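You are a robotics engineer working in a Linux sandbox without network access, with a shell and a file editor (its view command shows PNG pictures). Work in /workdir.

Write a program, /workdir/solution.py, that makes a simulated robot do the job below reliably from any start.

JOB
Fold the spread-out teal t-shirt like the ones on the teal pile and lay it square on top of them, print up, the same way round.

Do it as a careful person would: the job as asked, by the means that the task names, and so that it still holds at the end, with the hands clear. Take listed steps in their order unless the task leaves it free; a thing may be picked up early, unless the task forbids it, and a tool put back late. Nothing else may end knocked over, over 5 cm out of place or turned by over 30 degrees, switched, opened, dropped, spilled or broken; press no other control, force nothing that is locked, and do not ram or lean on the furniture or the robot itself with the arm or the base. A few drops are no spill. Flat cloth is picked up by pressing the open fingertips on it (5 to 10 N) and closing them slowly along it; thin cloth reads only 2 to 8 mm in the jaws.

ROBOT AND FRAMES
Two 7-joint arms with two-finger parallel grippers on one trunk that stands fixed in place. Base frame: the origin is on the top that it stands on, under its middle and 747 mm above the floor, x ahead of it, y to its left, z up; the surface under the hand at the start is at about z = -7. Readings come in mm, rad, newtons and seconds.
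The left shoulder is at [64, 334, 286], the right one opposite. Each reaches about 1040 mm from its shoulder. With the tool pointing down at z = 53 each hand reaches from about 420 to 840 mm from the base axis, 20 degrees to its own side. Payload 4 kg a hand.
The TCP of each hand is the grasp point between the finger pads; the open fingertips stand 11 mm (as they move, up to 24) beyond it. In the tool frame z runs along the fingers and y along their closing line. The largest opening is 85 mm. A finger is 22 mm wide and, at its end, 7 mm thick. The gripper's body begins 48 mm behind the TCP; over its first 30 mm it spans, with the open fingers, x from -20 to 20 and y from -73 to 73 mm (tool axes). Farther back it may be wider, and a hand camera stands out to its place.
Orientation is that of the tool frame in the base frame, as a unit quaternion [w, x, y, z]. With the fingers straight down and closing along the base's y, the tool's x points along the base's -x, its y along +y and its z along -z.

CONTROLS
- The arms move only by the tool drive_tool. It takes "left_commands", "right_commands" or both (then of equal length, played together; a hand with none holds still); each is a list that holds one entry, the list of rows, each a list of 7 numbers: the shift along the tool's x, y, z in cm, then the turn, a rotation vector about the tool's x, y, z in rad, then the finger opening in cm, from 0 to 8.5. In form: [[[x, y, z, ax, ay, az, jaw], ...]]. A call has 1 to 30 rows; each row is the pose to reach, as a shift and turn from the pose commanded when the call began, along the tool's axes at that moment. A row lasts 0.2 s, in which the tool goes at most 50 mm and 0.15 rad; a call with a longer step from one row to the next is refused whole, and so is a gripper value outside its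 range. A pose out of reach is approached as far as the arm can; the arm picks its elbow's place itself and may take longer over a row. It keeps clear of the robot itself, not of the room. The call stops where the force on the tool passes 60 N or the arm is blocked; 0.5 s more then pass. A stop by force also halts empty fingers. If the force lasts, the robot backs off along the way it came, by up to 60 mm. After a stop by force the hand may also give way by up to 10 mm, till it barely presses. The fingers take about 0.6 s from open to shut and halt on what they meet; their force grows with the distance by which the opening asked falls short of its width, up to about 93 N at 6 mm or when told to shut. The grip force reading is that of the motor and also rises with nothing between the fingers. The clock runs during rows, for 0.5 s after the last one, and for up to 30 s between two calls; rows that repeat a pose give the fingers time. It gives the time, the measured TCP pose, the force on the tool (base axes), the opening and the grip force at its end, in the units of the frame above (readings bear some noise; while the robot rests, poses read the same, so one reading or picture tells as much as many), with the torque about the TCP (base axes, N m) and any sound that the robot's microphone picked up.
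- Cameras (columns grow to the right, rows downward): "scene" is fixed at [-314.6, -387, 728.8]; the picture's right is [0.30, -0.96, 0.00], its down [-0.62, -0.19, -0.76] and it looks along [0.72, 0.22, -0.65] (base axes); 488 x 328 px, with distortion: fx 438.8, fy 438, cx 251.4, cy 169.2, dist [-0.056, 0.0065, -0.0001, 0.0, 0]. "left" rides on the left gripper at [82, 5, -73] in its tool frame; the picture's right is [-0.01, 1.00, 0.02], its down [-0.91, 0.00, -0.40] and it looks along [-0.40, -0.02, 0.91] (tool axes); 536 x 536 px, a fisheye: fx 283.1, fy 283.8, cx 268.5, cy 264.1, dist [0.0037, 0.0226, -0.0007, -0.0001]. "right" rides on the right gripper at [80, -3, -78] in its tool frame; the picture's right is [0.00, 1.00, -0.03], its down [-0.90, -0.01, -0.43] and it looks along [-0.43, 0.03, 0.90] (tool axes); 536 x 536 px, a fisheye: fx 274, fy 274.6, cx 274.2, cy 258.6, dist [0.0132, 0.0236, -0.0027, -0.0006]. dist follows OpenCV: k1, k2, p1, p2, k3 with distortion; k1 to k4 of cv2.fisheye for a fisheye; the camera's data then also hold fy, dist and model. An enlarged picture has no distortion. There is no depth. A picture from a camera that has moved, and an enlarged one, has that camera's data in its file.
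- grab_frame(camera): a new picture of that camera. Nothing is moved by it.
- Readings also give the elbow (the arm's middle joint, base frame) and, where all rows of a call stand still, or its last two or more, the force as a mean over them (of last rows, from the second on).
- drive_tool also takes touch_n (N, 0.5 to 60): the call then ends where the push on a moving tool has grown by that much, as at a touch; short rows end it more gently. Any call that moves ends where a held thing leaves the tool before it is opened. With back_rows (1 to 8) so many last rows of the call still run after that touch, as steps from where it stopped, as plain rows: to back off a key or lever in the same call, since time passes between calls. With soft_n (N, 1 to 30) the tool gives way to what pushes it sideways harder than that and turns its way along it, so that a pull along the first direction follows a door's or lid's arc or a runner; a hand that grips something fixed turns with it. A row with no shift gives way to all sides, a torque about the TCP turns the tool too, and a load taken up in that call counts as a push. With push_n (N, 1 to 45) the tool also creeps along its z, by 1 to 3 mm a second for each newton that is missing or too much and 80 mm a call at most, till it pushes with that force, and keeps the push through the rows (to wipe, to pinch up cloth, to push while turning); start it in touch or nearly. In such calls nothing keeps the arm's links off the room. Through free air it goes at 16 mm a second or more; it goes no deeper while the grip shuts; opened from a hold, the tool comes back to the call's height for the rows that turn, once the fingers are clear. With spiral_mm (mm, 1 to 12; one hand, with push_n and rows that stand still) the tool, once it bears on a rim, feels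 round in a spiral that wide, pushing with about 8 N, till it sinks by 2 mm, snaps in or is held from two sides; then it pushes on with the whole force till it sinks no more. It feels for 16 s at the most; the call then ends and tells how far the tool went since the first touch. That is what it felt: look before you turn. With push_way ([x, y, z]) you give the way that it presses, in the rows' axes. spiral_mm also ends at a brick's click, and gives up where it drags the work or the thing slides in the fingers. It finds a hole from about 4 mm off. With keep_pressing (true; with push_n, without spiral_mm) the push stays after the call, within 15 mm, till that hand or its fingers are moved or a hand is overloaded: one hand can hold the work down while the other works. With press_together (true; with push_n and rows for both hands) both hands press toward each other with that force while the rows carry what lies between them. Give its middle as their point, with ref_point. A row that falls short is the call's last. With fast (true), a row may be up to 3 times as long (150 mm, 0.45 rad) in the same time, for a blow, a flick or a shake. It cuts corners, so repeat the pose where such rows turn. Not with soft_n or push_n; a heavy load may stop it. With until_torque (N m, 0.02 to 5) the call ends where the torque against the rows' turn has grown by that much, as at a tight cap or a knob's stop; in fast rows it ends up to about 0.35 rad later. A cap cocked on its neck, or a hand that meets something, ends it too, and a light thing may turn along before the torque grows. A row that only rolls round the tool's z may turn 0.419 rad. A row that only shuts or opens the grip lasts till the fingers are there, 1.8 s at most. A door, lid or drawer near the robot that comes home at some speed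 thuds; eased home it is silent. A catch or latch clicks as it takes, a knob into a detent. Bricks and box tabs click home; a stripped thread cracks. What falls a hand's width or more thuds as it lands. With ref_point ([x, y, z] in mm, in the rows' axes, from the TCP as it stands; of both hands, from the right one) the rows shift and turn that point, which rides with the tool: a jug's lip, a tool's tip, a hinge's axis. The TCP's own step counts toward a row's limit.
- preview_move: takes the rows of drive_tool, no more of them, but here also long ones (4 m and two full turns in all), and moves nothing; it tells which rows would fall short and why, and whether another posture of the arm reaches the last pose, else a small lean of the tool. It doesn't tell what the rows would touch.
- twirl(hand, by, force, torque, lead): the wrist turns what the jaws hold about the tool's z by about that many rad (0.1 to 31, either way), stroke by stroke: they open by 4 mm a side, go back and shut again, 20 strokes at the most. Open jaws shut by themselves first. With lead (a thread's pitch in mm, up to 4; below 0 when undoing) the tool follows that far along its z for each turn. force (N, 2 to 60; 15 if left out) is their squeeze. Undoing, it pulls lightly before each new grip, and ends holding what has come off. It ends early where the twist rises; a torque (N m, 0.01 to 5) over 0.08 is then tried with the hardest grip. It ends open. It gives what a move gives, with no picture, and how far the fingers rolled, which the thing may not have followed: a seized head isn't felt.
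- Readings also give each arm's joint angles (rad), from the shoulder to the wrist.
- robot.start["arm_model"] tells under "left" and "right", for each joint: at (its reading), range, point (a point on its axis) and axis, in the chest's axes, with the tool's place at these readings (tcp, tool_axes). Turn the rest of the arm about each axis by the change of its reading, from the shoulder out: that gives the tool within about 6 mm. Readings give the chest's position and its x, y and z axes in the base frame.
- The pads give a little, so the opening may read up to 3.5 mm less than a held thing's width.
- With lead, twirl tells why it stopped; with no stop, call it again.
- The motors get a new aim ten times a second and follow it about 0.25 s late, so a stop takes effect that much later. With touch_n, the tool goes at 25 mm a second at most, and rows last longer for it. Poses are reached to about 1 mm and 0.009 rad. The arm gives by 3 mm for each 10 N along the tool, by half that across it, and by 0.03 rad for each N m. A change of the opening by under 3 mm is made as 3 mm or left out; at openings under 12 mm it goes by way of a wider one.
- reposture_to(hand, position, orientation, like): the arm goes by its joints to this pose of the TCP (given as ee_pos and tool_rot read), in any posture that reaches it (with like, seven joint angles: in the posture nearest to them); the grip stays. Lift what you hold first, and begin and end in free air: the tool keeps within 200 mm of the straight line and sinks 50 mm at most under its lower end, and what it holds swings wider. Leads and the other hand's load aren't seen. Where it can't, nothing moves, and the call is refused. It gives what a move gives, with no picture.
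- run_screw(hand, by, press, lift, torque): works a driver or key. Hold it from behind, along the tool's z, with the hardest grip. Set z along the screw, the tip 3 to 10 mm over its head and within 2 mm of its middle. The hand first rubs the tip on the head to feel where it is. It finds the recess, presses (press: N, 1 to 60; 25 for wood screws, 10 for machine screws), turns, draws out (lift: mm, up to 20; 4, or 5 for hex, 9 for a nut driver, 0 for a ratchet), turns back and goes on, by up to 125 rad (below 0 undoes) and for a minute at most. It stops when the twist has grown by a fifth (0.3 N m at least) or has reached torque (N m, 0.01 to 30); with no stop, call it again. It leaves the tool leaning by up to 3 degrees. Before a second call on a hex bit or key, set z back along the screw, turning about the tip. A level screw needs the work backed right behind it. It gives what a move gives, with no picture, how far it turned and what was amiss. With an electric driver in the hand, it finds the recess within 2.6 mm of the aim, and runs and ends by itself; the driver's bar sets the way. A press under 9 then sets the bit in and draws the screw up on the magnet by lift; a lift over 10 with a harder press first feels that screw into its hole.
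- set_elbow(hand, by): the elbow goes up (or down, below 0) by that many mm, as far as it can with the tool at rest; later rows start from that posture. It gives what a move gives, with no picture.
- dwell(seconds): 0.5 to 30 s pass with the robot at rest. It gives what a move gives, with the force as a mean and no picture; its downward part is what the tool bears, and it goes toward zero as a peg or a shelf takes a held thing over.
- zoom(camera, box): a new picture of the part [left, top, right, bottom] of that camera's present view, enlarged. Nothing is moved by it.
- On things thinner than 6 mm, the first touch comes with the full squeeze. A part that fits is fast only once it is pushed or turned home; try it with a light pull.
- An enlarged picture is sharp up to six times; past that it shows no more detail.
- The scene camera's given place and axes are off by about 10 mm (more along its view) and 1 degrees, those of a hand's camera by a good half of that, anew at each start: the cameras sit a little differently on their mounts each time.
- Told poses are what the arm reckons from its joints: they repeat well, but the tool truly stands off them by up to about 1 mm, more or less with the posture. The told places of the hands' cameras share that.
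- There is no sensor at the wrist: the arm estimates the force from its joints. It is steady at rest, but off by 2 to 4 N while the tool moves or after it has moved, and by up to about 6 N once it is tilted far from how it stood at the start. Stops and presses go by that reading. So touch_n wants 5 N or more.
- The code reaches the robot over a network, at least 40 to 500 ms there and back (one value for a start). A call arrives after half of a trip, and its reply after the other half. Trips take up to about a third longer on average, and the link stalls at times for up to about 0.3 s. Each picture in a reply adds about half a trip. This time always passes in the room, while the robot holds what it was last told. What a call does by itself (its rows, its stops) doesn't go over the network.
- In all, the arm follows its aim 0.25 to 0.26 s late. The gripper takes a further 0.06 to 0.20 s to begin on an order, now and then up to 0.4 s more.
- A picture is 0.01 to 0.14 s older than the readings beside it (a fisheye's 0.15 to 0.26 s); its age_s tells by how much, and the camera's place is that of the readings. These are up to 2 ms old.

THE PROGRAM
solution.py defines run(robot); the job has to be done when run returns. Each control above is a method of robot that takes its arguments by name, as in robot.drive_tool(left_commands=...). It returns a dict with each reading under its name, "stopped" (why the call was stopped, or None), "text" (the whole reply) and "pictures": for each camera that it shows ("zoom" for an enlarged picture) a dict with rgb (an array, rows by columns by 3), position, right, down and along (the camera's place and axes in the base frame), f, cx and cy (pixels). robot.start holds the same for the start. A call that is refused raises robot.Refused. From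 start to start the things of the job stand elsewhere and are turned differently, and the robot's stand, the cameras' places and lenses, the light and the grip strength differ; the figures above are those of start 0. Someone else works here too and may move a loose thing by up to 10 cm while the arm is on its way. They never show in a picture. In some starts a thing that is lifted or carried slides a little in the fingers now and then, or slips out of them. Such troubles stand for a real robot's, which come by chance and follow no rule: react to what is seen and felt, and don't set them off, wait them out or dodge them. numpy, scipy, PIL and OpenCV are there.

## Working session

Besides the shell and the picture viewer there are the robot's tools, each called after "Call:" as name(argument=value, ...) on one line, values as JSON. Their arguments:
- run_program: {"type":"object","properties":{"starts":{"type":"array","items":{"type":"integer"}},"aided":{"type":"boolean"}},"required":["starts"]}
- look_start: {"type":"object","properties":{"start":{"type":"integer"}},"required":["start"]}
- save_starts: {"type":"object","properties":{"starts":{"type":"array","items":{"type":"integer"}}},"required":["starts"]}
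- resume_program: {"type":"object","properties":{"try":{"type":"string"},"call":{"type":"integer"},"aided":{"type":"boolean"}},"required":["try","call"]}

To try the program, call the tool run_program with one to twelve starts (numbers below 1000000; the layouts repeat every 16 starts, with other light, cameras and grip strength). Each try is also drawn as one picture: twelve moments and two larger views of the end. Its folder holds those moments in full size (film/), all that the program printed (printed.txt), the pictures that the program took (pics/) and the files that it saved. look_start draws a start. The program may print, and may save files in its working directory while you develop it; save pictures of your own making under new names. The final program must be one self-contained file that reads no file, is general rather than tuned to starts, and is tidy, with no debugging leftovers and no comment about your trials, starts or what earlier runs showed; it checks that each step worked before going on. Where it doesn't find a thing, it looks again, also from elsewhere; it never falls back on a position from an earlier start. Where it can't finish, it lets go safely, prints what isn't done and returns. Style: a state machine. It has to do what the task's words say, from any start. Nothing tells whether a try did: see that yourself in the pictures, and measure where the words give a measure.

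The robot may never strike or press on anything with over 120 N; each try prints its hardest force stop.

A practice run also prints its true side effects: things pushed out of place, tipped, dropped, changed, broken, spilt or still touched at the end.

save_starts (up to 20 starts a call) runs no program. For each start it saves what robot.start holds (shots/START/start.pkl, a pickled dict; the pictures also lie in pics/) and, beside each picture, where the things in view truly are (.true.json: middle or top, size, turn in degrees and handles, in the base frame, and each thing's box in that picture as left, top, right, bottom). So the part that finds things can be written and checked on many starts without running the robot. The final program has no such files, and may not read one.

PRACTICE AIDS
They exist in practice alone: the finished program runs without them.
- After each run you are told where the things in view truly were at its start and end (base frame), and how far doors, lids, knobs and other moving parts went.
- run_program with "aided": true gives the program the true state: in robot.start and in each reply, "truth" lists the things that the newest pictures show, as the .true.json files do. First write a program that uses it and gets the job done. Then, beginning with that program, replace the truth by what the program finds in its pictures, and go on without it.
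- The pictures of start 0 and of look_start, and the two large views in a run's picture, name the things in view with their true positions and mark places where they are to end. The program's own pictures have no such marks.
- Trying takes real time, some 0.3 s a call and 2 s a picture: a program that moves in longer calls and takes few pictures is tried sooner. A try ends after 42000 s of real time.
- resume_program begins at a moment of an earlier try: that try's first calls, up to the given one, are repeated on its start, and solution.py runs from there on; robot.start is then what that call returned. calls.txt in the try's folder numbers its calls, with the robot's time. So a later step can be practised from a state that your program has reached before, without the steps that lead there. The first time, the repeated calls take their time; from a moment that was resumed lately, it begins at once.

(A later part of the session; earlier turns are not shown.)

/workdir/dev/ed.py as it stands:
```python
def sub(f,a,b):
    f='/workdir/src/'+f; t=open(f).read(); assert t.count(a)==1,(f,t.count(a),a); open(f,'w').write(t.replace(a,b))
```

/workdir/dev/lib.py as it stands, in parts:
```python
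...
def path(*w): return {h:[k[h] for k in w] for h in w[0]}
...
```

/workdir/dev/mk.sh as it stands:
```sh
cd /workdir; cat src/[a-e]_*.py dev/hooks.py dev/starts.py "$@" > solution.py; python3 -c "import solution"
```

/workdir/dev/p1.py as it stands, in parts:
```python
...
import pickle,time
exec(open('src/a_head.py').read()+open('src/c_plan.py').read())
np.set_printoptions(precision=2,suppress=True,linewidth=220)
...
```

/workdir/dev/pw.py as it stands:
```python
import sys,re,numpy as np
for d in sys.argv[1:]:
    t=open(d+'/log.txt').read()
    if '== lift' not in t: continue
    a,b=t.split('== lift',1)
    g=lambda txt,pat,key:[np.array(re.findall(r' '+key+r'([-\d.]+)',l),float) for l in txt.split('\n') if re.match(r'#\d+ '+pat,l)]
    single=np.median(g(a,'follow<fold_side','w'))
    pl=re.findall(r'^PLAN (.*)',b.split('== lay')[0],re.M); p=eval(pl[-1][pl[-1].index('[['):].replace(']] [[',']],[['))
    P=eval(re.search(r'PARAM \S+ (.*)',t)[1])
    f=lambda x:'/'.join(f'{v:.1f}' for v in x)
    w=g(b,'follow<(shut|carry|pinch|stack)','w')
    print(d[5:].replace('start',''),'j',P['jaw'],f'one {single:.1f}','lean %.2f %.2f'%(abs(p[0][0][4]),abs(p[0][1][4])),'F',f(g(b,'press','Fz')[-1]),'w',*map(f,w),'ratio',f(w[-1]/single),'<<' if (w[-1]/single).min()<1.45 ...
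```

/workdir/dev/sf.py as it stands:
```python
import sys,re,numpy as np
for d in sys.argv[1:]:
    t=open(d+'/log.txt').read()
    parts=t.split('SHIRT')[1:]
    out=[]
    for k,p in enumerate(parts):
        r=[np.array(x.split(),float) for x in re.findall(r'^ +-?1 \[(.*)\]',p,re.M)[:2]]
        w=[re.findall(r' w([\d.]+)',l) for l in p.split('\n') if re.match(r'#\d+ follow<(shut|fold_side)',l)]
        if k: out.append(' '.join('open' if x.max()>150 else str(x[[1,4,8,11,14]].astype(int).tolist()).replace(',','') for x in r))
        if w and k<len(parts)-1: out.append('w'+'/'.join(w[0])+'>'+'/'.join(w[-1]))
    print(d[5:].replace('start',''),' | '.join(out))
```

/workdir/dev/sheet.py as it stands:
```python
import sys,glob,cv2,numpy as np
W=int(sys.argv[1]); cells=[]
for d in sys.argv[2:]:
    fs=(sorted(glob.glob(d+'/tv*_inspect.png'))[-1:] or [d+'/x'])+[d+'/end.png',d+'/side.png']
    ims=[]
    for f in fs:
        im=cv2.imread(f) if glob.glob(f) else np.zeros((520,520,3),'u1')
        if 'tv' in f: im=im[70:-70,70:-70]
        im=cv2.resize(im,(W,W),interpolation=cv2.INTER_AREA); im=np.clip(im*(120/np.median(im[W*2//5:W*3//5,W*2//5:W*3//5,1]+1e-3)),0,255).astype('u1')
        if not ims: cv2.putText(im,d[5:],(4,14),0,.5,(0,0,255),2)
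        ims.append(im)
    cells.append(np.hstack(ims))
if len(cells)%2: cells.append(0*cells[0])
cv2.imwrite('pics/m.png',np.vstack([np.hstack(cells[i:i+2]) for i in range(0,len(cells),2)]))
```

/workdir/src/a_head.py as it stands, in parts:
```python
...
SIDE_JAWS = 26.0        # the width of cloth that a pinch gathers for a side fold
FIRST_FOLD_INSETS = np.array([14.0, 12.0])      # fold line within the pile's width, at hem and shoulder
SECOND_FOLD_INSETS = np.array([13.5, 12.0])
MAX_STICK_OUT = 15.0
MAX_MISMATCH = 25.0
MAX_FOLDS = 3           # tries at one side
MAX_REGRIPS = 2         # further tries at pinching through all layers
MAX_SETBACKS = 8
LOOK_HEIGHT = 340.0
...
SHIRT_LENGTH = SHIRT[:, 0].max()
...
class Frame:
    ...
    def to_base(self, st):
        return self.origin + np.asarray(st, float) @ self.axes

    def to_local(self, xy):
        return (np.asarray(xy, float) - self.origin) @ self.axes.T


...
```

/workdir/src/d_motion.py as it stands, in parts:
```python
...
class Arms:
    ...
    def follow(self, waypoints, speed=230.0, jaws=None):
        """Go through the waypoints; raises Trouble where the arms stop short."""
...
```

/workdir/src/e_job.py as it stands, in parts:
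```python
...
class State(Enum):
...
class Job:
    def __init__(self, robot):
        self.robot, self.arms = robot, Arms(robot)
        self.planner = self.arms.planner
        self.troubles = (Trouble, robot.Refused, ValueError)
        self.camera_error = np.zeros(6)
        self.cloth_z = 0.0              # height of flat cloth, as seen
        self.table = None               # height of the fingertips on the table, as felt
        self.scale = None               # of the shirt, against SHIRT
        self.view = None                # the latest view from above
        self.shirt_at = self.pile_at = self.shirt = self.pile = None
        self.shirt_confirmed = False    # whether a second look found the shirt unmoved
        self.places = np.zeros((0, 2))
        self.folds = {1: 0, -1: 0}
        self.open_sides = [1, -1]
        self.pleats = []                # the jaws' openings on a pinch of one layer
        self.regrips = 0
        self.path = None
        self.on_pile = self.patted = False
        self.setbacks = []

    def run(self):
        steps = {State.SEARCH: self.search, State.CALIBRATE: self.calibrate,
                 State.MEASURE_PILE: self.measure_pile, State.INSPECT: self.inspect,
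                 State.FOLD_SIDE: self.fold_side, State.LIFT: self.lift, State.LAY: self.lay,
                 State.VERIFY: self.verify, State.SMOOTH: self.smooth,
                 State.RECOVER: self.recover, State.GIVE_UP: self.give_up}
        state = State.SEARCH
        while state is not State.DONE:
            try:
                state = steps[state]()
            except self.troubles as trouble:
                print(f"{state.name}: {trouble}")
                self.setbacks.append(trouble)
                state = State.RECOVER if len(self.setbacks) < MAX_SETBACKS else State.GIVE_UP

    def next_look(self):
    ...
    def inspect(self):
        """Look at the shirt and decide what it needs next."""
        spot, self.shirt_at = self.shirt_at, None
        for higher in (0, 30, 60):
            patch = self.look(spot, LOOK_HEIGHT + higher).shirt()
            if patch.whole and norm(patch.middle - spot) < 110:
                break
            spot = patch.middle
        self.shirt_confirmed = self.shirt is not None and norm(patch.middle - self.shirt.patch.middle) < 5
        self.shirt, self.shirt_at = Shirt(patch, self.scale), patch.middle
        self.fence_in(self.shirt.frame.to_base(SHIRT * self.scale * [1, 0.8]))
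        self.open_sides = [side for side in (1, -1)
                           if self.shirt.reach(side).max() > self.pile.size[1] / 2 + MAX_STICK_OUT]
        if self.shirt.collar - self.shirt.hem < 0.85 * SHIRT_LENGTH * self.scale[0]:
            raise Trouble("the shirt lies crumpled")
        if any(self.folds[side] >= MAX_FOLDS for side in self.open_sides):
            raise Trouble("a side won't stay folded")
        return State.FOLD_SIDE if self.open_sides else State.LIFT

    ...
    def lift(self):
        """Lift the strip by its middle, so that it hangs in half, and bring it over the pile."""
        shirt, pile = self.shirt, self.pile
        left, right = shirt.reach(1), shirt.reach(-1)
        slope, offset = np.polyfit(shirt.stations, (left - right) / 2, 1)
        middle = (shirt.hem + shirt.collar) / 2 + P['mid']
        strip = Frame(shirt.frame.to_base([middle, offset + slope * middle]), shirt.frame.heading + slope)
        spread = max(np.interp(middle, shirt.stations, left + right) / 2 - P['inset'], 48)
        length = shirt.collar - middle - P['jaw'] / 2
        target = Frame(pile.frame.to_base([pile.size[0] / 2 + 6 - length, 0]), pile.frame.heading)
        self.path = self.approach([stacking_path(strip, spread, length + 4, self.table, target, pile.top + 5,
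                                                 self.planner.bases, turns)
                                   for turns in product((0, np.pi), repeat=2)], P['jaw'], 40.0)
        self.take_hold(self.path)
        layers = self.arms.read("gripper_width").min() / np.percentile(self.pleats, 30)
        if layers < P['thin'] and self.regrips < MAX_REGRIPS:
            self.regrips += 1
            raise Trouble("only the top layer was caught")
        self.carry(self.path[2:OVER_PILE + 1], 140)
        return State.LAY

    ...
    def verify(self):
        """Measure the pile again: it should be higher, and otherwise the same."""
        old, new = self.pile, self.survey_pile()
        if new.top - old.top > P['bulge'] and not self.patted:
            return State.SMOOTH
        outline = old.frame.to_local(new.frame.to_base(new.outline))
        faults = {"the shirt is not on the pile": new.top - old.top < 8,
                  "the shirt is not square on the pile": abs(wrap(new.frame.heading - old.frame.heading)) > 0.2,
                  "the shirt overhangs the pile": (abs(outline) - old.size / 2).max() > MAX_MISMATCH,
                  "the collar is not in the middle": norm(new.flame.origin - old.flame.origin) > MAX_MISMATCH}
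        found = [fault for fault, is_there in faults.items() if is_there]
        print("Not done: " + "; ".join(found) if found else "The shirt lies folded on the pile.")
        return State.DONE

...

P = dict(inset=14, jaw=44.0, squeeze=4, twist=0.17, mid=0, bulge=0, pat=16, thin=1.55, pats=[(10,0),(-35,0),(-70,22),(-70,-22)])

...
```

```bash
cd /workdir && python3 dev/pw.py runs/021_start*; python3 dev/st.py runs/021_start* | sed 's/\[(10.*)\]//' | awk '/^start/{print; n=0; next} {n++; if(n==2) print}' && python3 dev/sheet.py 250 runs/021_start*
```

```text
021_24 j 52.0 one 2.4 lean 0.26 0.21 F 7.2/6.9 w 4.0/6.4 4.0/6.4 4.0/6.4 ratio 1.7/2.7 
021_28 j 38.0 one 2.2 lean 0.31 0.18 F 10.4/9.6 w 2.7/4.5 3.6/5.7 3.3/5.1 3.3/5.1 3.3/5.1 ratio 1.5/2.3 
021_30 j 50.0 one 2.9 lean 0.27 0.23 F 9.7/9.2 w 6.1/6.8 6.8/7.2 ratio 2.3/2.5 
021_32 j 52.0 one 3.4 lean 0.28 0.16 F 5.2/5.2 w 6.5/8.4 6.1/8.0 6.1/8.0 ratio 1.8/2.4 
021_35 j 52.0 one 2.9 lean 0.22 0.19 F 4.9/6.8 w 4.8/6.1 4.8/4.8 4.8/4.8 ratio 1.7/1.7 
021_36 j 52.0 one 2.9 lean 0.31 0.09 F 5.6/7.6 w 6.1/6.7 6.1/6.7 6.1/6.7 ratio 2.1/2.3 
021_37 j 52.0 one 2.9 lean 0.18 0.06 F 5.7/7.0 w 7.2/6.8 6.8/6.5 6.8/6.5 ratio 2.3/2.2 
021_38 j 52.0 one 2.6 lean 0.28 0.10 F 8.1/6.5 w 4.3/5.9 4.3/4.3 4.3/4.3 ratio 1.7/1.7 
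021_39 j 52.0 one 2.3 lean 0.31 0.14 F 6.4/5.5 w 4.8/4.4 4.8/4.4 4.8/4.4 ratio 2.1/1.9 
021_42 j 52.0 one 3.2 lean 0.44 0.21 F 6.9/6.3 w 8.0/8.4 8.0/7.6 8.0/7.6 ratio 2.5/2.4 
021_44 j 52.0 one 2.0 lean 0.29 0.12 F 5.1/5.8 w 4.4/5.9 4.4/5.9 4.1/5.9 ratio 2.0/2.9 
021_47 j 52.0 one 2.6 lean 0.19 0.15 F 6.3/6.7 w 6.5/6.5 6.5/6.0 6.5/6.0 ratio 2.5/2.3 
start24 18 52.0 4 0.15 0 0 16 1.55  L [59 62 66] R [72 73 68] pitch 0.0 0.0 w 4.0/6.4 F 7.2/6.9
      [-87 -81] [93 83] flame [-11 4] 2 dz 34 hem [73 14 4][49 -37 5] slv [60 25][45 -31] neck [84 9 2] mid [-2 -1 14] top 38
start28 18 38.0 4 0.15 0 0 16 1.8  L [55 62 68] R [ 0 76 78] pitch 0.0 0.0 w 3.3/5.1 F 10.4/9.6
      [-86 -80] [98 71] flame [-7 -1] 0 dz 39 hem [44 -9 2][47 -15 3] slv [37 30][40 -29] neck [98 -1 -2] mid [-1 -8 15] top 39
start30 18 50.0 4 0.15 0 0 16 9  L [70 62 67] R [62 62 68] pitch -0.27 0.23 w F 9.7/9.2
start32 14 52.0 4 0.15 0 0 16 1.55  L [52 58 62] R [80 75 71] pitch 0.0 0.0 w 6.1/8.0 F 5.2/5.2
      [-103 -79] [96 85] flame [-14 8] 2 dz 30 hem [54 32 6][46 -34 13] slv [6 48][25 -41] neck [81 15 2] mid [-15 4 16] top 41
start35 18 52.0 4 0.15 0 0 16 1.55  L [76 72 75] R [76 73 68] pitch 0.0 -0.03 w 4.8/4.8 F 4.9/6.8
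      [-90 -78] [90 79] flame [-13 -2] 0 dz 28 hem [61 22 17][49 -33 9] slv [22 47][11 -15] neck [85 -4 2] mid [-7 -1 15] top 39
start36 18 52.0 4 0.15 0 0 16 1.55  L [74 76 77] R [75 75 72] pitch 0.0 0.14 w 6.1/6.7 F 5.6/7.6
      [-92 -79] [94 90] flame [-12 -1] 2 dz 28 hem [61 29 9][45 -28 11] slv [18 48][30 -18] neck [84 3 2] mid [-8 2 15] top 40
start37 14 52.0 4 0.15 0 0 16 1.55  L [73 68 66] R [57 63 71] pitch 0.0 0.0 w 6.8/6.5 F 5.7/7.0
      [-85 -78] [99 82] flame [-16 6] 5 dz 27 hem [66 10 8][71 2 16] slv [58 22][34 -45] neck [81 12 8] mid [0 -1 12] top 28
start38 14 52.0 4 0.15 0 0 16 1.55  L [72 69 72] R [70 71 67] pitch 0.0 0.0 w 4.3/4.3 F 8.1/6.5
      [-94 -79] [98 88] flame [-11 -5] -4 dz 23 hem [67 25 4][58 -51 15] slv [34 43][49 -21] neck [86 1 2] mid [-4 -1 13] top 37
start39 18 52.0 4 0.15 0 0 16 1.55  L [73 71 72] R [67 69 66] pitch 0.0 0.0 w 4.8/4.4 F 6.4/5.5
      [-90 -88] [99 86] flame [-7 1] 0 dz 24 hem [57 37 4][49 -75 20] slv [11 51][34 -26] neck [89 6 1] mid [-8 5 15] top 42
start42 14 52.0 4 0.15 0 0 16 1.55  L [73 72 69] R [69 71 74] pitch 0.0 0.25 w 8.0/7.6 F 6.9/6.3
      [-88 -83] [97 89] flame [-10 -3] 2 dz 24 hem [65 32 7][68 -24 8] slv [56 15][41 -35] neck [83 4 2] mid [-2 -2 14] top 36
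start44 14 52.0 4 0.15 0 0 16 1.55  L [76 72 67] R [59 66 72] pitch 0.0 0.0 w 4.1/5.9 F 5.1/5.8
      [-91 -78] [93 79] flame [-13 -0] -1 dz 26 hem [70 38 9][64 -12 4] slv [22 46][20 -43] neck [85 3 2] mid [-5 -2 13] top 33
start47 14 52.0 4 0.15 0 0 16 1.55  L [74 72 75] R [71 73 72] pitch 0.0 -0.0 w 6.5/6.0 F 6.3/6.7
      [-93 -90] [93 86] flame [-12 -0] -1 dz 25 hem [68 37 12][63 -49 9] slv [35 25][31 -27] neck [83 -4 2] mid [-6 -2 15] top 36
```

View /workdir/pics/m.png

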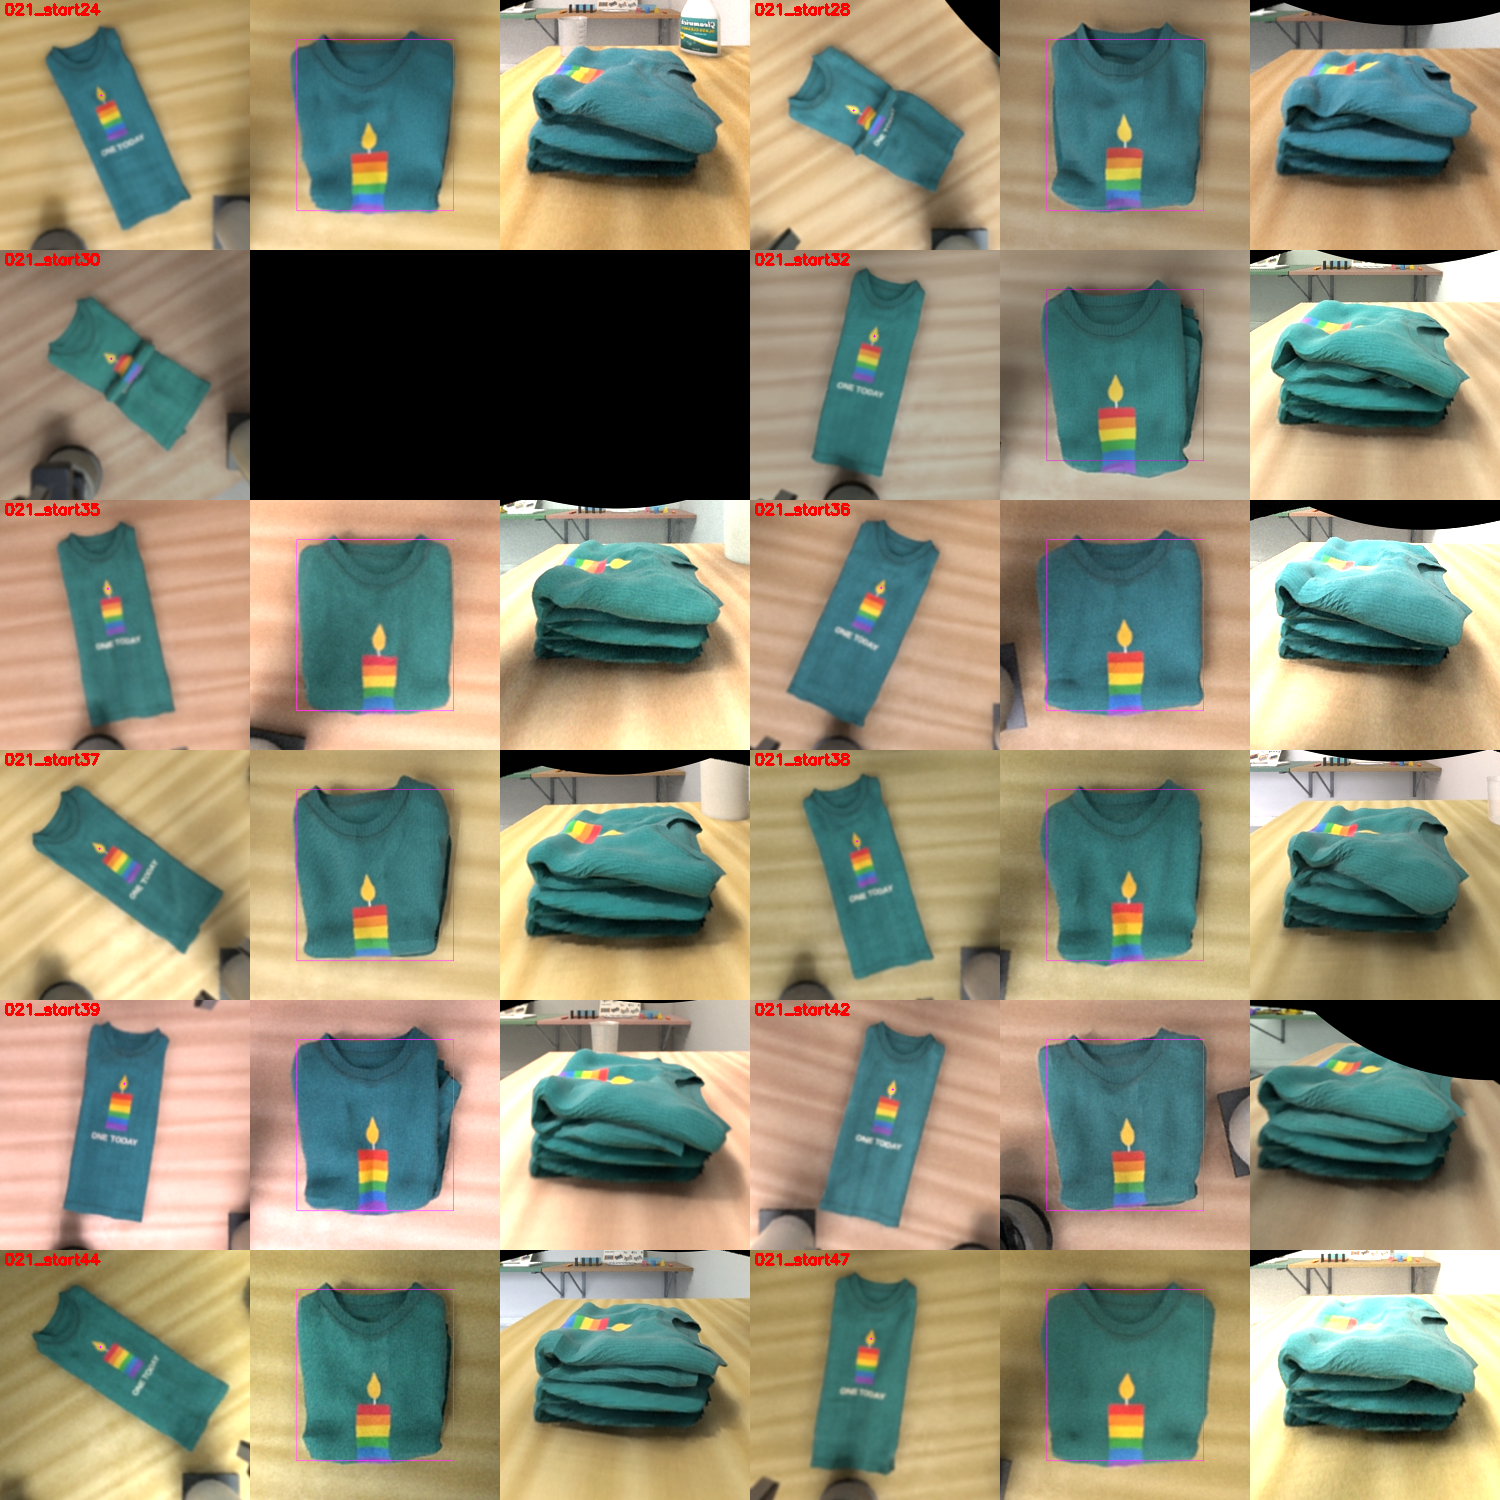

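```bash
cd /workdir && python3 - <<'E'
import sys; sys.path.insert(0,'dev')
from ed import sub
sub('a_head.py','MAX_REGRIPS = 2         # further tries at pinching through all layers\nMAX_SETBACKS = 8','MAX_REPEATS = 4         # setbacks of one kind\nMAX_SETBACKS = 9')
sub('a_head.py','np.array([13.5, 12.0])','np.array([10.0, 10.0])')
sub('a_head.py','np.array([14.0, 12.0])','np.array([13.0, 11.0])')
sub('e_job.py','''        self.regrips = 0
''','')
sub('e_job.py','self.on_pile = self.patted = False','self.regripped = self.on_pile = self.patted = False')
sub('e_job.py','''self.regrips < MAX_REGRIPS:
            self.regrips += 1
''','''not self.regripped:
            self.regripped = True
            self.arms.follow([self.arms.poses] * 2, jaws=P['jaw'])
''')
sub('e_job.py','''                self.setbacks.append(trouble)
                state = State.RECOVER if len(self.setbacks) < MAX_SETBACKS else State.GIVE_UP
''','''                self.setbacks.append(str(trouble))
                stuck = self.setbacks.count(str(trouble)) >= MAX_REPEATS or len(self.setbacks) >= MAX_SETBACKS
                state = State.GIVE_UP if stuck else State.RECOVER
''')
sub('e_job.py','< 0.85 * SHIRT_LENGTH','< 0.8 * SHIRT_LENGTH')
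sub('e_job.py','''        outline = old.frame.to_local(new.frame.to_base(new.outline))
''','''        overhang = abs(old.frame.to_local(new.frame.to_base(new.outline))).max(0) - old.size / 2
''')
sub('e_job.py','''(abs(outline) - old.size / 2).max() > MAX_MISMATCH,
''','''overhang[0] > MAX_MISMATCH,
                  "cloth sticks out at a side": overhang[1] > MAX_STICK_OUT,
''')
sub('e_job.py','pile.size[0] / 2 + 6 - length','pile.size[0] / 2 + 4 - length')
sub('e_job.py','inset=14, jaw=44.0, squeeze=4, twist=0.17, mid=0','inset=15, jaw=52.0, squeeze=4, twist=0.15, mid=3')
E
cat > dev/x.py <<'E'
EXP={'any':[dict(jaw=52.0),dict(jaw=57.0)]}
E
sh dev/mk.sh dev/x.py
```

```text
(no output)
```

Call:
run_program(starts=[24,39,48,49,50,51,52,53,54,57,58,59], aided=true)

```text
start 24: the program ran to its end; ended at 201 s after 86 calls; force stops 0; side effects: none; picture: runs/022_start24/film.png
truly, at the start (base frame, mm): teal t-shirt middle [273.0, -147.0, 2.0], its own corners (two of the hem, then the upper outer ends) [[51.0, -101.0, 2.0], [164.0, -345.0, 4.0], [440.0, -300.0, 3.0], [265.0, 80.0, 3.0]], the middle of its top edge [419.0, -80.0, 1.0], 100% lying open; folded teal t-shirt middle [276.0, -506.0, 30.0], turned -75.0 degrees; folded teal t-shirt middle [275.0, -515.0, 10.0], turned -78.0 degrees; spray bottle middle [531.0, -727.0, 135.0], turned -129.0 degrees
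truly, at the end (base frame, mm): teal t-shirt middle [268.0, -509.0, 52.0], its own corners (two of the hem, then the upper outer ends) [[334.0, -468.0, 48.0], [355.0, -539.0, 47.0], [284.0, -462.0, 56.0], [305.0, -518.0, 46.0]], the middle of its top edge [355.0, -485.0, 43.0], 28% lying open; folded teal t-shirt middle [276.0, -506.0, 30.0], turned -75.0 degrees; folded teal t-shirt middle [275.0, -515.0, 10.0], turned -78.0 degrees; large beaker middle [198.0, -820.0, 48.0], turned 117.0 degrees
The shirt lies folded on the pile.

start 39: the program ran to its end; ended at 216 s after 87 calls; force stops 0; side effects: none; picture: runs/022_start39/film.png
truly, at the start (base frame, mm): teal t-shirt middle [282.0, -148.0, -3.0], its own corners (two of the hem, then the upper outer ends) [[122.0, 12.0, -3.0], [82.0, -255.0, -1.0], [338.0, -368.0, -2.0], [399.0, 46.0, -2.0]], the middle of its top edge [441.0, -172.0, -3.0], 100% lying open; folded teal t-shirt middle [203.0, -534.0, 25.0], turned -84.0 degrees; folded teal t-shirt middle [201.0, -543.0, 5.0], turned -87.0 degrees
truly, at the end (base frame, mm): teal t-shirt middle [196.0, -530.0, 49.0], its own corners (two of the hem, then the upper outer ends) [[261.0, -492.0, 43.0], [273.0, -554.0, 40.0], [219.0, -483.0, 56.0], [221.0, -539.0, 47.0]], the middle of its top edge [285.0, -516.0, 37.0], 27% lying open; folded teal t-shirt middle [203.0, -534.0, 25.0], turned -84.0 degrees; folded teal t-shirt middle [201.0, -543.0, 5.0], turned -87.0 degrees; large beaker middle [148.0, -831.0, 44.0], turned 11.0 degrees
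The shirt lies folded on the pile.

start 48: the program ran to its end; ended at 199 s after 88 calls; force stops 0; side effects: none; picture: runs/022_start48/film.png
truly, at the start (base frame, mm): teal t-shirt middle [250.0, -95.0, -4.0], its own corners (two of the hem, then the upper outer ends) [[103.0, 78.0, -5.0], [42.0, -184.0, -2.0], [288.0, -318.0, -4.0], [383.0, 89.0, -4.0]], the middle of its top edge [407.0, -131.0, -5.0], 100% lying open; folded teal t-shirt middle [221.0, -523.0, 23.0], turned -83.0 degrees; folded teal t-shirt middle [219.0, -533.0, 3.0], turned -85.0 degrees
truly, at the end (base frame, mm): teal t-shirt middle [208.0, -518.0, 49.0], its own corners (two of the hem, then the upper outer ends) [[271.0, -479.0, 44.0], [249.0, -564.0, 49.0], [246.0, -543.0, 40.0], [237.0, -524.0, 39.0]], the middle of its top edge [305.0, -491.0, 34.0], 30% lying open; folded teal t-shirt middle [221.0, -523.0, 23.0], turned -83.0 degrees; folded teal t-shirt middle [219.0, -533.0, 3.0], turned -85.0 degrees
The shirt lies folded on the pile.

start 49: the program ran to its end; ended at 186 s after 88 calls; force stops 0; side effects: none; picture: runs/022_start49/film.png
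truly, at the start (base frame, mm): teal t-shirt middle [274.0, -96.0, -5.0], its own corners (two of the hem, then the upper outer ends) [[58.0, -164.0, -6.0], [276.0, -322.0, -3.0], [495.0, -148.0, -5.0], [157.0, 98.0, -5.0]], the middle of its top edge [369.0, 34.0, -6.0], 100% lying open; folded teal t-shirt middle [384.0, -491.0, 22.0], turned -58.0 degrees; folded teal t-shirt middle [386.0, -501.0, 2.0], turned -61.0 degrees; pigment bottle middle [497.0, -756.0, 44.0], turned -65.0 degrees
truly, at the end (base frame, mm): teal t-shirt middle [387.0, -493.0, 46.0], its own corners (two of the hem, then the upper outer ends) [[438.0, -408.0, 40.0], [474.0, -493.0, 42.0], [419.0, -457.0, 39.0], [428.0, -508.0, 59.0]], the middle of its top edge [449.0, -440.0, 46.0], 28% lying open; folded teal t-shirt middle [384.0, -491.0, 22.0], turned -58.0 degrees; folded teal t-shirt middle [386.0, -501.0, 2.0], turned -61.0 degrees; pigment bottle middle [497.0, -756.0, 44.0], turned -65.0 degrees
The shirt lies folded on the pile.

start 50: the program ran to its end; ended at 223 s after 99 calls; force stops 0; side effects: none; picture: runs/022_start50/film.png
truly, at the start (base frame, mm): teal t-shirt middle [253.0, -138.0, 2.0], its own corners (two of the hem, then the upper outer ends) [[100.0, 29.0, 2.0], [48.0, -235.0, 4.0], [298.0, -360.0, 2.0], [379.0, 50.0, 2.0]], the middle of its top edge [411.0, -170.0, 1.0], 100% lying open; folded teal t-shirt middle [204.0, -535.0, 30.0], turned -84.0 degrees; folded teal t-shirt middle [202.0, -545.0, 9.0], turned -86.0 degrees; large beaker middle [286.0, 265.0, 48.0], turned -61.0 degrees
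truly, at the end (base frame, mm): teal t-shirt middle [205.0, -538.0, 53.0], its own corners (two of the hem, then the upper outer ends) [[273.0, -478.0, 46.0], [270.0, -563.0, 57.0], [246.0, -513.0, 56.0], [244.0, -544.0, 46.0]], the middle of its top edge [289.0, -527.0, 41.0], 27% lying open; folded teal t-shirt middle [204.0, -535.0, 30.0], turned -84.0 degrees; folded teal t-shirt middle [202.0, -545.0, 9.0], turned -86.0 degrees
The shirt lies folded on the pile.

start 51: the program ran to its end; ended at 227 s after 91 calls; force stops 0; side effects: none; picture: runs/022_start51/film.png
truly, at the start (base frame, mm): teal t-shirt middle [274.0, -64.0, -4.0], its own corners (two of the hem, then the upper outer ends) [[68.0, 30.0, -5.0], [125.0, -233.0, -2.0], [404.0, -249.0, -4.0], [316.0, 159.0, -4.0]], the middle of its top edge [431.0, -30.0, -5.0], 100% lying open; folded teal t-shirt middle [264.0, -435.0, 23.0], turned -79.0 degrees; kitchen roll middle [569.0, -601.0, 108.0], turned -107.0 degrees; folded teal t-shirt middle [263.0, -445.0, 3.0], turned -81.0 degrees
truly, at the end (base frame, mm): teal t-shirt middle [253.0, -437.0, 49.0], its own corners (two of the hem, then the upper outer ends) [[320.0, -409.0, 39.0], [318.0, -469.0, 49.0], [269.0, -409.0, 49.0], [284.0, -482.0, 44.0]], the middle of its top edge [342.0, -409.0, 36.0], 27% lying open; folded teal t-shirt middle [264.0, -435.0, 23.0], turned -79.0 degrees; folded teal t-shirt middle [263.0, -445.0, 3.0], turned -81.0 degrees; kitchen roll middle [569.0, -601.0, 108.0], turned -107.0 degrees
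The shirt lies folded on the pile.

start 52: the program ran to its end; ended at 236 s after 98 calls; force stops 0; side effects: none; picture: runs/022_start52/film.png
truly, at the start (base frame, mm): teal t-shirt middle [238.0, -142.0, 1.0], its own corners (two of the hem, then the upper outer ends) [[123.0, 52.0, 0.0], [18.0, -196.0, 3.0], [238.0, -369.0, 1.0], [400.0, 17.0, 1.0]], the middle of its top edge [387.0, -205.0, 0.0], 100% lying open; large beaker middle [371.0, -687.0, 47.0], turned 26.0 degrees; folded teal t-shirt middle [110.0, -519.0, 28.0], turned -98.0 degrees; folded teal t-shirt middle [105.0, -527.0, 8.0], turned -101.0 degrees
truly, at the end (base frame, mm): teal t-shirt middle [96.0, -519.0, 54.0], its own corners (two of the hem, then the upper outer ends) [[184.0, -480.0, 46.0], [168.0, -571.0, 51.0], [121.0, -478.0, 57.0], [130.0, -565.0, 57.0]], the middle of its top edge [183.0, -529.0, 46.0], 27% lying open; folded teal t-shirt middle [110.0, -519.0, 28.0], turned -98.0 degrees; folded teal t-shirt middle [105.0, -527.0, 8.0], turned -101.0 degrees; large beaker middle [371.0, -687.0, 47.0], turned 26.0 degrees
The shirt lies folded on the pile.

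start 53: the program ran to its end; ended at 192 s after 90 calls; force stops 0; side effects: none; picture: runs/022_start53/film.png
truly, at the start (base frame, mm): teal t-shirt middle [245.0, -82.0, 2.0], its own corners (two of the hem, then the upper outer ends) [[30.0, -153.0, 1.0], [251.0, -308.0, 4.0], [466.0, -130.0, 3.0], [124.0, 110.0, 3.0]], the middle of its top edge [337.0, 50.0, 1.0], 100% lying open; folded teal t-shirt middle [417.0, -434.0, 30.0], turned -49.0 degrees; folded teal t-shirt middle [420.0, -443.0, 9.0], turned -51.0 degrees; spray bottle middle [696.0, -287.0, 134.0], turned 105.0 degrees; kitchen roll middle [758.0, -464.0, 114.0], turned 115.0 degrees
truly, at the end (base frame, mm): teal t-shirt middle [419.0, -438.0, 52.0], its own corners (two of the hem, then the upper outer ends) [[465.0, -376.0, 48.0], [494.0, -411.0, 50.0], [422.0, -382.0, 56.0], [463.0, -440.0, 56.0]], the middle of its top edge [480.0, -381.0, 45.0], 26% lying open; folded teal t-shirt middle [417.0, -434.0, 30.0], turned -49.0 degrees; folded teal t-shirt middle [420.0, -443.0, 9.0], turned -51.0 degrees; spray bottle middle [696.0, -287.0, 134.0], turned 105.0 degrees; kitchen roll middle [758.0, -464.0, 114.0], turned 115.0 degrees
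The shirt lies folded on the pile.

start 54: the program ran to its end; ended at 219 s after 90 calls; force stops 0; side effects: none; picture: runs/022_start54/film.png
truly, at the start (base frame, mm): teal t-shirt middle [274.0, -159.0, 0.0], its own corners (two of the hem, then the upper outer ends) [[60.0, -85.0, 0.0], [141.0, -342.0, 2.0], [421.0, -331.0, 1.0], [295.0, 67.0, 1.0]], the middle of its top edge [428.0, -110.0, 0.0], 100% lying open; spray bottle middle [591.0, -521.0, 133.0], turned -153.0 degrees; folded teal t-shirt middle [225.0, -512.0, 28.0], turned -83.0 degrees; folded teal t-shirt middle [223.0, -522.0, 8.0], turned -86.0 degrees; large beaker middle [518.0, -667.0, 47.0], turned 110.0 degrees
truly, at the end (base frame, mm): teal t-shirt middle [211.0, -514.0, 54.0], its own corners (two of the hem, then the upper outer ends) [[270.0, -491.0, 47.0], [293.0, -577.0, 55.0], [255.0, -501.0, 61.0], [235.0, -518.0, 52.0]], the middle of its top edge [300.0, -494.0, 40.0], 29% lying open; folded teal t-shirt middle [225.0, -512.0, 28.0], turned -83.0 degrees; folded teal t-shirt middle [223.0, -522.0, 8.0], turned -86.0 degrees; spray bottle middle [591.0, -521.0, 133.0], turned -153.0 degrees
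The shirt lies folded on the pile.

start 57: the program ran to its end; ended at 199 s after 92 calls; force stops 0; side effects: none; picture: runs/022_start57/film.png
truly, at the start (base frame, mm): teal t-shirt middle [230.0, -115.0, -6.0], its own corners (two of the hem, then the upper outer ends) [[8.0, -158.0, -6.0], [206.0, -340.0, -4.0], [443.0, -191.0, -5.0], [135.0, 91.0, -5.0]], the middle of its top edge [339.0, 4.0, -6.0], 100% lying open; folded teal t-shirt middle [335.0, -471.0, 22.0], turned -54.0 degrees; folded teal t-shirt middle [337.0, -480.0, 2.0], turned -57.0 degrees; kitchen roll middle [652.0, -316.0, 107.0], turned 41.0 degrees
truly, at the end (base frame, mm): teal t-shirt middle [327.0, -475.0, 46.0], its own corners (two of the hem, then the upper outer ends) [[373.0, -415.0, 37.0], [421.0, -474.0, 39.0], [340.0, -454.0, 51.0], [325.0, -456.0, 45.0]], the middle of its top edge [397.0, -417.0, 34.0], 27% lying open; folded teal t-shirt middle [335.0, -471.0, 22.0], turned -54.0 degrees; folded teal t-shirt middle [337.0, -480.0, 2.0], turned -57.0 degrees; kitchen roll middle [652.0, -316.0, 107.0], turned 41.0 degrees
The shirt lies folded on the pile.

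start 58: the program ran to its end; ended at 247 s after 100 calls; force stops 0; side effects: none; picture: runs/022_start58/film.png
truly, at the start (base frame, mm): teal t-shirt middle [294.0, 199.0, -3.0], its own corners (two of the hem, then the upper outer ends) [[155.0, 378.0, -3.0], [83.0, 119.0, -1.0], [322.0, -26.0, -2.0], [435.0, 376.0, -2.0]], the middle of its top edge [449.0, 155.0, -3.0], 100% lying open; folded teal t-shirt middle [100.0, -168.0, 25.0], turned -102.0 degrees; folded teal t-shirt middle [95.0, -176.0, 5.0], turned -105.0 degrees
truly, at the end (base frame, mm): teal t-shirt middle [91.0, -165.0, 46.0], its own corners (two of the hem, then the upper outer ends) [[164.0, -126.0, 46.0], [171.0, -181.0, 48.0], [122.0, -146.0, 45.0], [130.0, -198.0, 53.0]], the middle of its top edge [176.0, -181.0, 53.0], 29% lying open; folded teal t-shirt middle [100.0, -168.0, 25.0], turned -102.0 degrees; folded teal t-shirt middle [95.0, -176.0, 5.0], turned -105.0 degrees
The shirt lies folded on the pile.

start 59: the program ran to its end; ended at 223 s after 88 calls; force stops 0; side effects: none; picture: runs/022_start59/film.png
truly, at the start (base frame, mm): teal t-shirt middle [279.0, -6.0, 2.0], its own corners (two of the hem, then the upper outer ends) [[79.0, 100.0, 2.0], [120.0, -166.0, 4.0], [398.0, -199.0, 3.0], [334.0, 214.0, 3.0]], the middle of its top edge [439.0, 19.0, 2.0], 100% lying open; folded teal t-shirt middle [266.0, -409.0, 30.0], turned -75.0 degrees; folded teal t-shirt middle [266.0, -418.0, 10.0], turned -77.0 degrees; spray bottle middle [567.0, -590.0, 135.0], turned 94.0 degrees
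truly, at the end (base frame, mm): teal t-shirt middle [262.0, -411.0, 52.0], its own corners (two of the hem, then the upper outer ends) [[327.0, -364.0, 49.0], [346.0, -436.0, 45.0], [291.0, -371.0, 56.0], [305.0, -420.0, 45.0]], the middle of its top edge [342.0, -382.0, 45.0], 27% lying open; folded teal t-shirt middle [266.0, -409.0, 30.0], turned -75.0 degrees; folded teal t-shirt middle [266.0, -418.0, 10.0], turned -77.0 degrees; spray bottle middle [567.0, -590.0, 135.0], turned 94.0 degrees
The shirt lies folded on the pile.
```

```bash
cd /workdir && python3 dev/sf.py runs/022_start* | sed 's/w[0-9./>]* | //g'; python3 dev/pw.py runs/022_start* | sed 's/lean.*ratio//'; python3 dev/st.py runs/022_start* | awk '/^start/{s=$1; n=0; next} {n++; if(n==2) print s,$0}' && python3 dev/sheet.py 250 runs/022_start*
```

```text
022_24 [63 67 65 65 68] open | [69 72 73 74 75] [79 78 76 74 69]
022_39 [65 67 65 66 69] open | [73 74 73 73 75] [72 71 71 72 70]
022_48 [74 72 70 69 69] open | [64 64 65 65 67] [80 79 76 73 70]
022_49 open [67 67 68 69 69] | [68 68 68 68 68] [66 71 73 76 78]
022_50 [73 70 69 69 70] open | [78 75 72 73 76] [77 74 73 73 73]
022_51 [71 71 68 67 69] open | [66 64 62 62 62] [76 75 72 71 68]
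022_52 [68 68 67 67 68] open | [75 75 74 74 76] [70 71 70 71 68]
022_53 open [64 66 68 71 73] | [78 76 72 69 70] [55 61 67 70 73]
022_54 [68 70 68 67 68] open | [70 71 73 73 74] [75 76 74 72 70]
022_57 [62 65 65 66 68] open | [69 70 67 67 68] [70 69 70 69 69]
022_58 open [75 73 72 72 72] | [73 75 75 74 71] [66 68 71 73 74]
022_59 [75 73 71 69 70] open | [83 81 77 77 77] [71 70 70 71 70]
022_24 j 57.0 one 3.0  1.7/1.7 
022_39 j 52.0 one 2.3  1.7/1.9 
022_48 j 52.0 one 4.0  1.8/1.6 
022_49 j 52.0 one 2.9  2.3/2.1 
022_50 j 52.0 one 2.4  1.5/2.0 
022_51 j 57.0 one 3.0  1.8/2.0 
022_52 j 57.0 one 3.0  1.8/2.1 
022_53 j 57.0 one 2.3  2.5/2.7 
022_54 j 57.0 one 2.7  2.0/2.8 
022_57 j 52.0 one 2.9  2.3/2.2 
022_58 j 52.0 one 2.8  2.1/1.9 
022_59 j 52.0 one 2.9  2.1/1.5 
start24       [-94 -86] [95 89] flame [-16 -0] 1 dz 22 hem [66 22 8][68 -52 7] slv [19 40][25 -19] neck [82 0 3] mid [-9 -1 12] top 39
start39       [-88 -80] [97 89] flame [-10 1] 4 dz 28 hem [62 36 8][68 -27 5] slv [21 49][17 -7] neck [83 9 2] mid [-7 5 14] top 37
start48       [-92 -78] [99 87] flame [-7 13] 5 dz 40 hem [55 38 11][23 -44 16] slv [22 -23][16 -3] neck [87 22 1] mid [-12 7 16] top 42
start49       [-84 -83] [95 91] flame [-19 4] 3 dz 24 hem [90 42 8][75 -49 10] slv [48 10][28 -38] neck [82 9 14] mid [1 -3 14] top 34
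start50       [-82 -83] [99 92] flame [-6 -8] -1 dz 27 hem [75 49 6][63 -35 17] slv [44 17][39 -13] neck [85 -1 1] mid [1 -3 13] top 32
start51       [-94 -76] [94 79] flame [-17 7] 2 dz 34 hem [60 15 6][47 -44 16] slv [10 25][11 -50] neck [82 11 3] mid [-11 0 16] top 42
start52       [-97 -80] [90 85] flame [-23 -4] 0 dz 23 hem [68 49 8][65 -43 13] slv [5 42][26 -43] neck [74 0 8] mid [-14 -2 16] top 44
start53       [-84 -81] [93 78] flame [-16 -0] 0 dz 29 hem [74 12 8][73 -33 10] slv [38 36][31 -35] neck [82 -1 5] mid [-1 -4 12] top 31
start54       [-98 -88] [87 88] flame [-17 4] 2 dz 31 hem [47 15 9][60 -73 17] slv [31 7][9 -7] neck [77 9 2] mid [-14 0 16] top 51
start57       [-87 -76] [92 82] flame [-15 4] 2 dz 38 hem [64 23 5][68 -53 7] slv [14 11][1 18] neck [82 7 2] mid [-9 1 14] top 38
start58       [-94 -96] [91 80] flame [-26 -11] -3 dz 26 hem [54 54 11][72 2 13] slv [17 26][36 -23] neck [77 3 18] mid [-9 1 11] top 28
start59       [-91 -82] [93 88] flame [-19 -0] 4 dz 24 hem [71 28 9][70 -47 5] slv [34 30][35 -21] neck [80 6 5] mid [-4 -1 12] top 36
```

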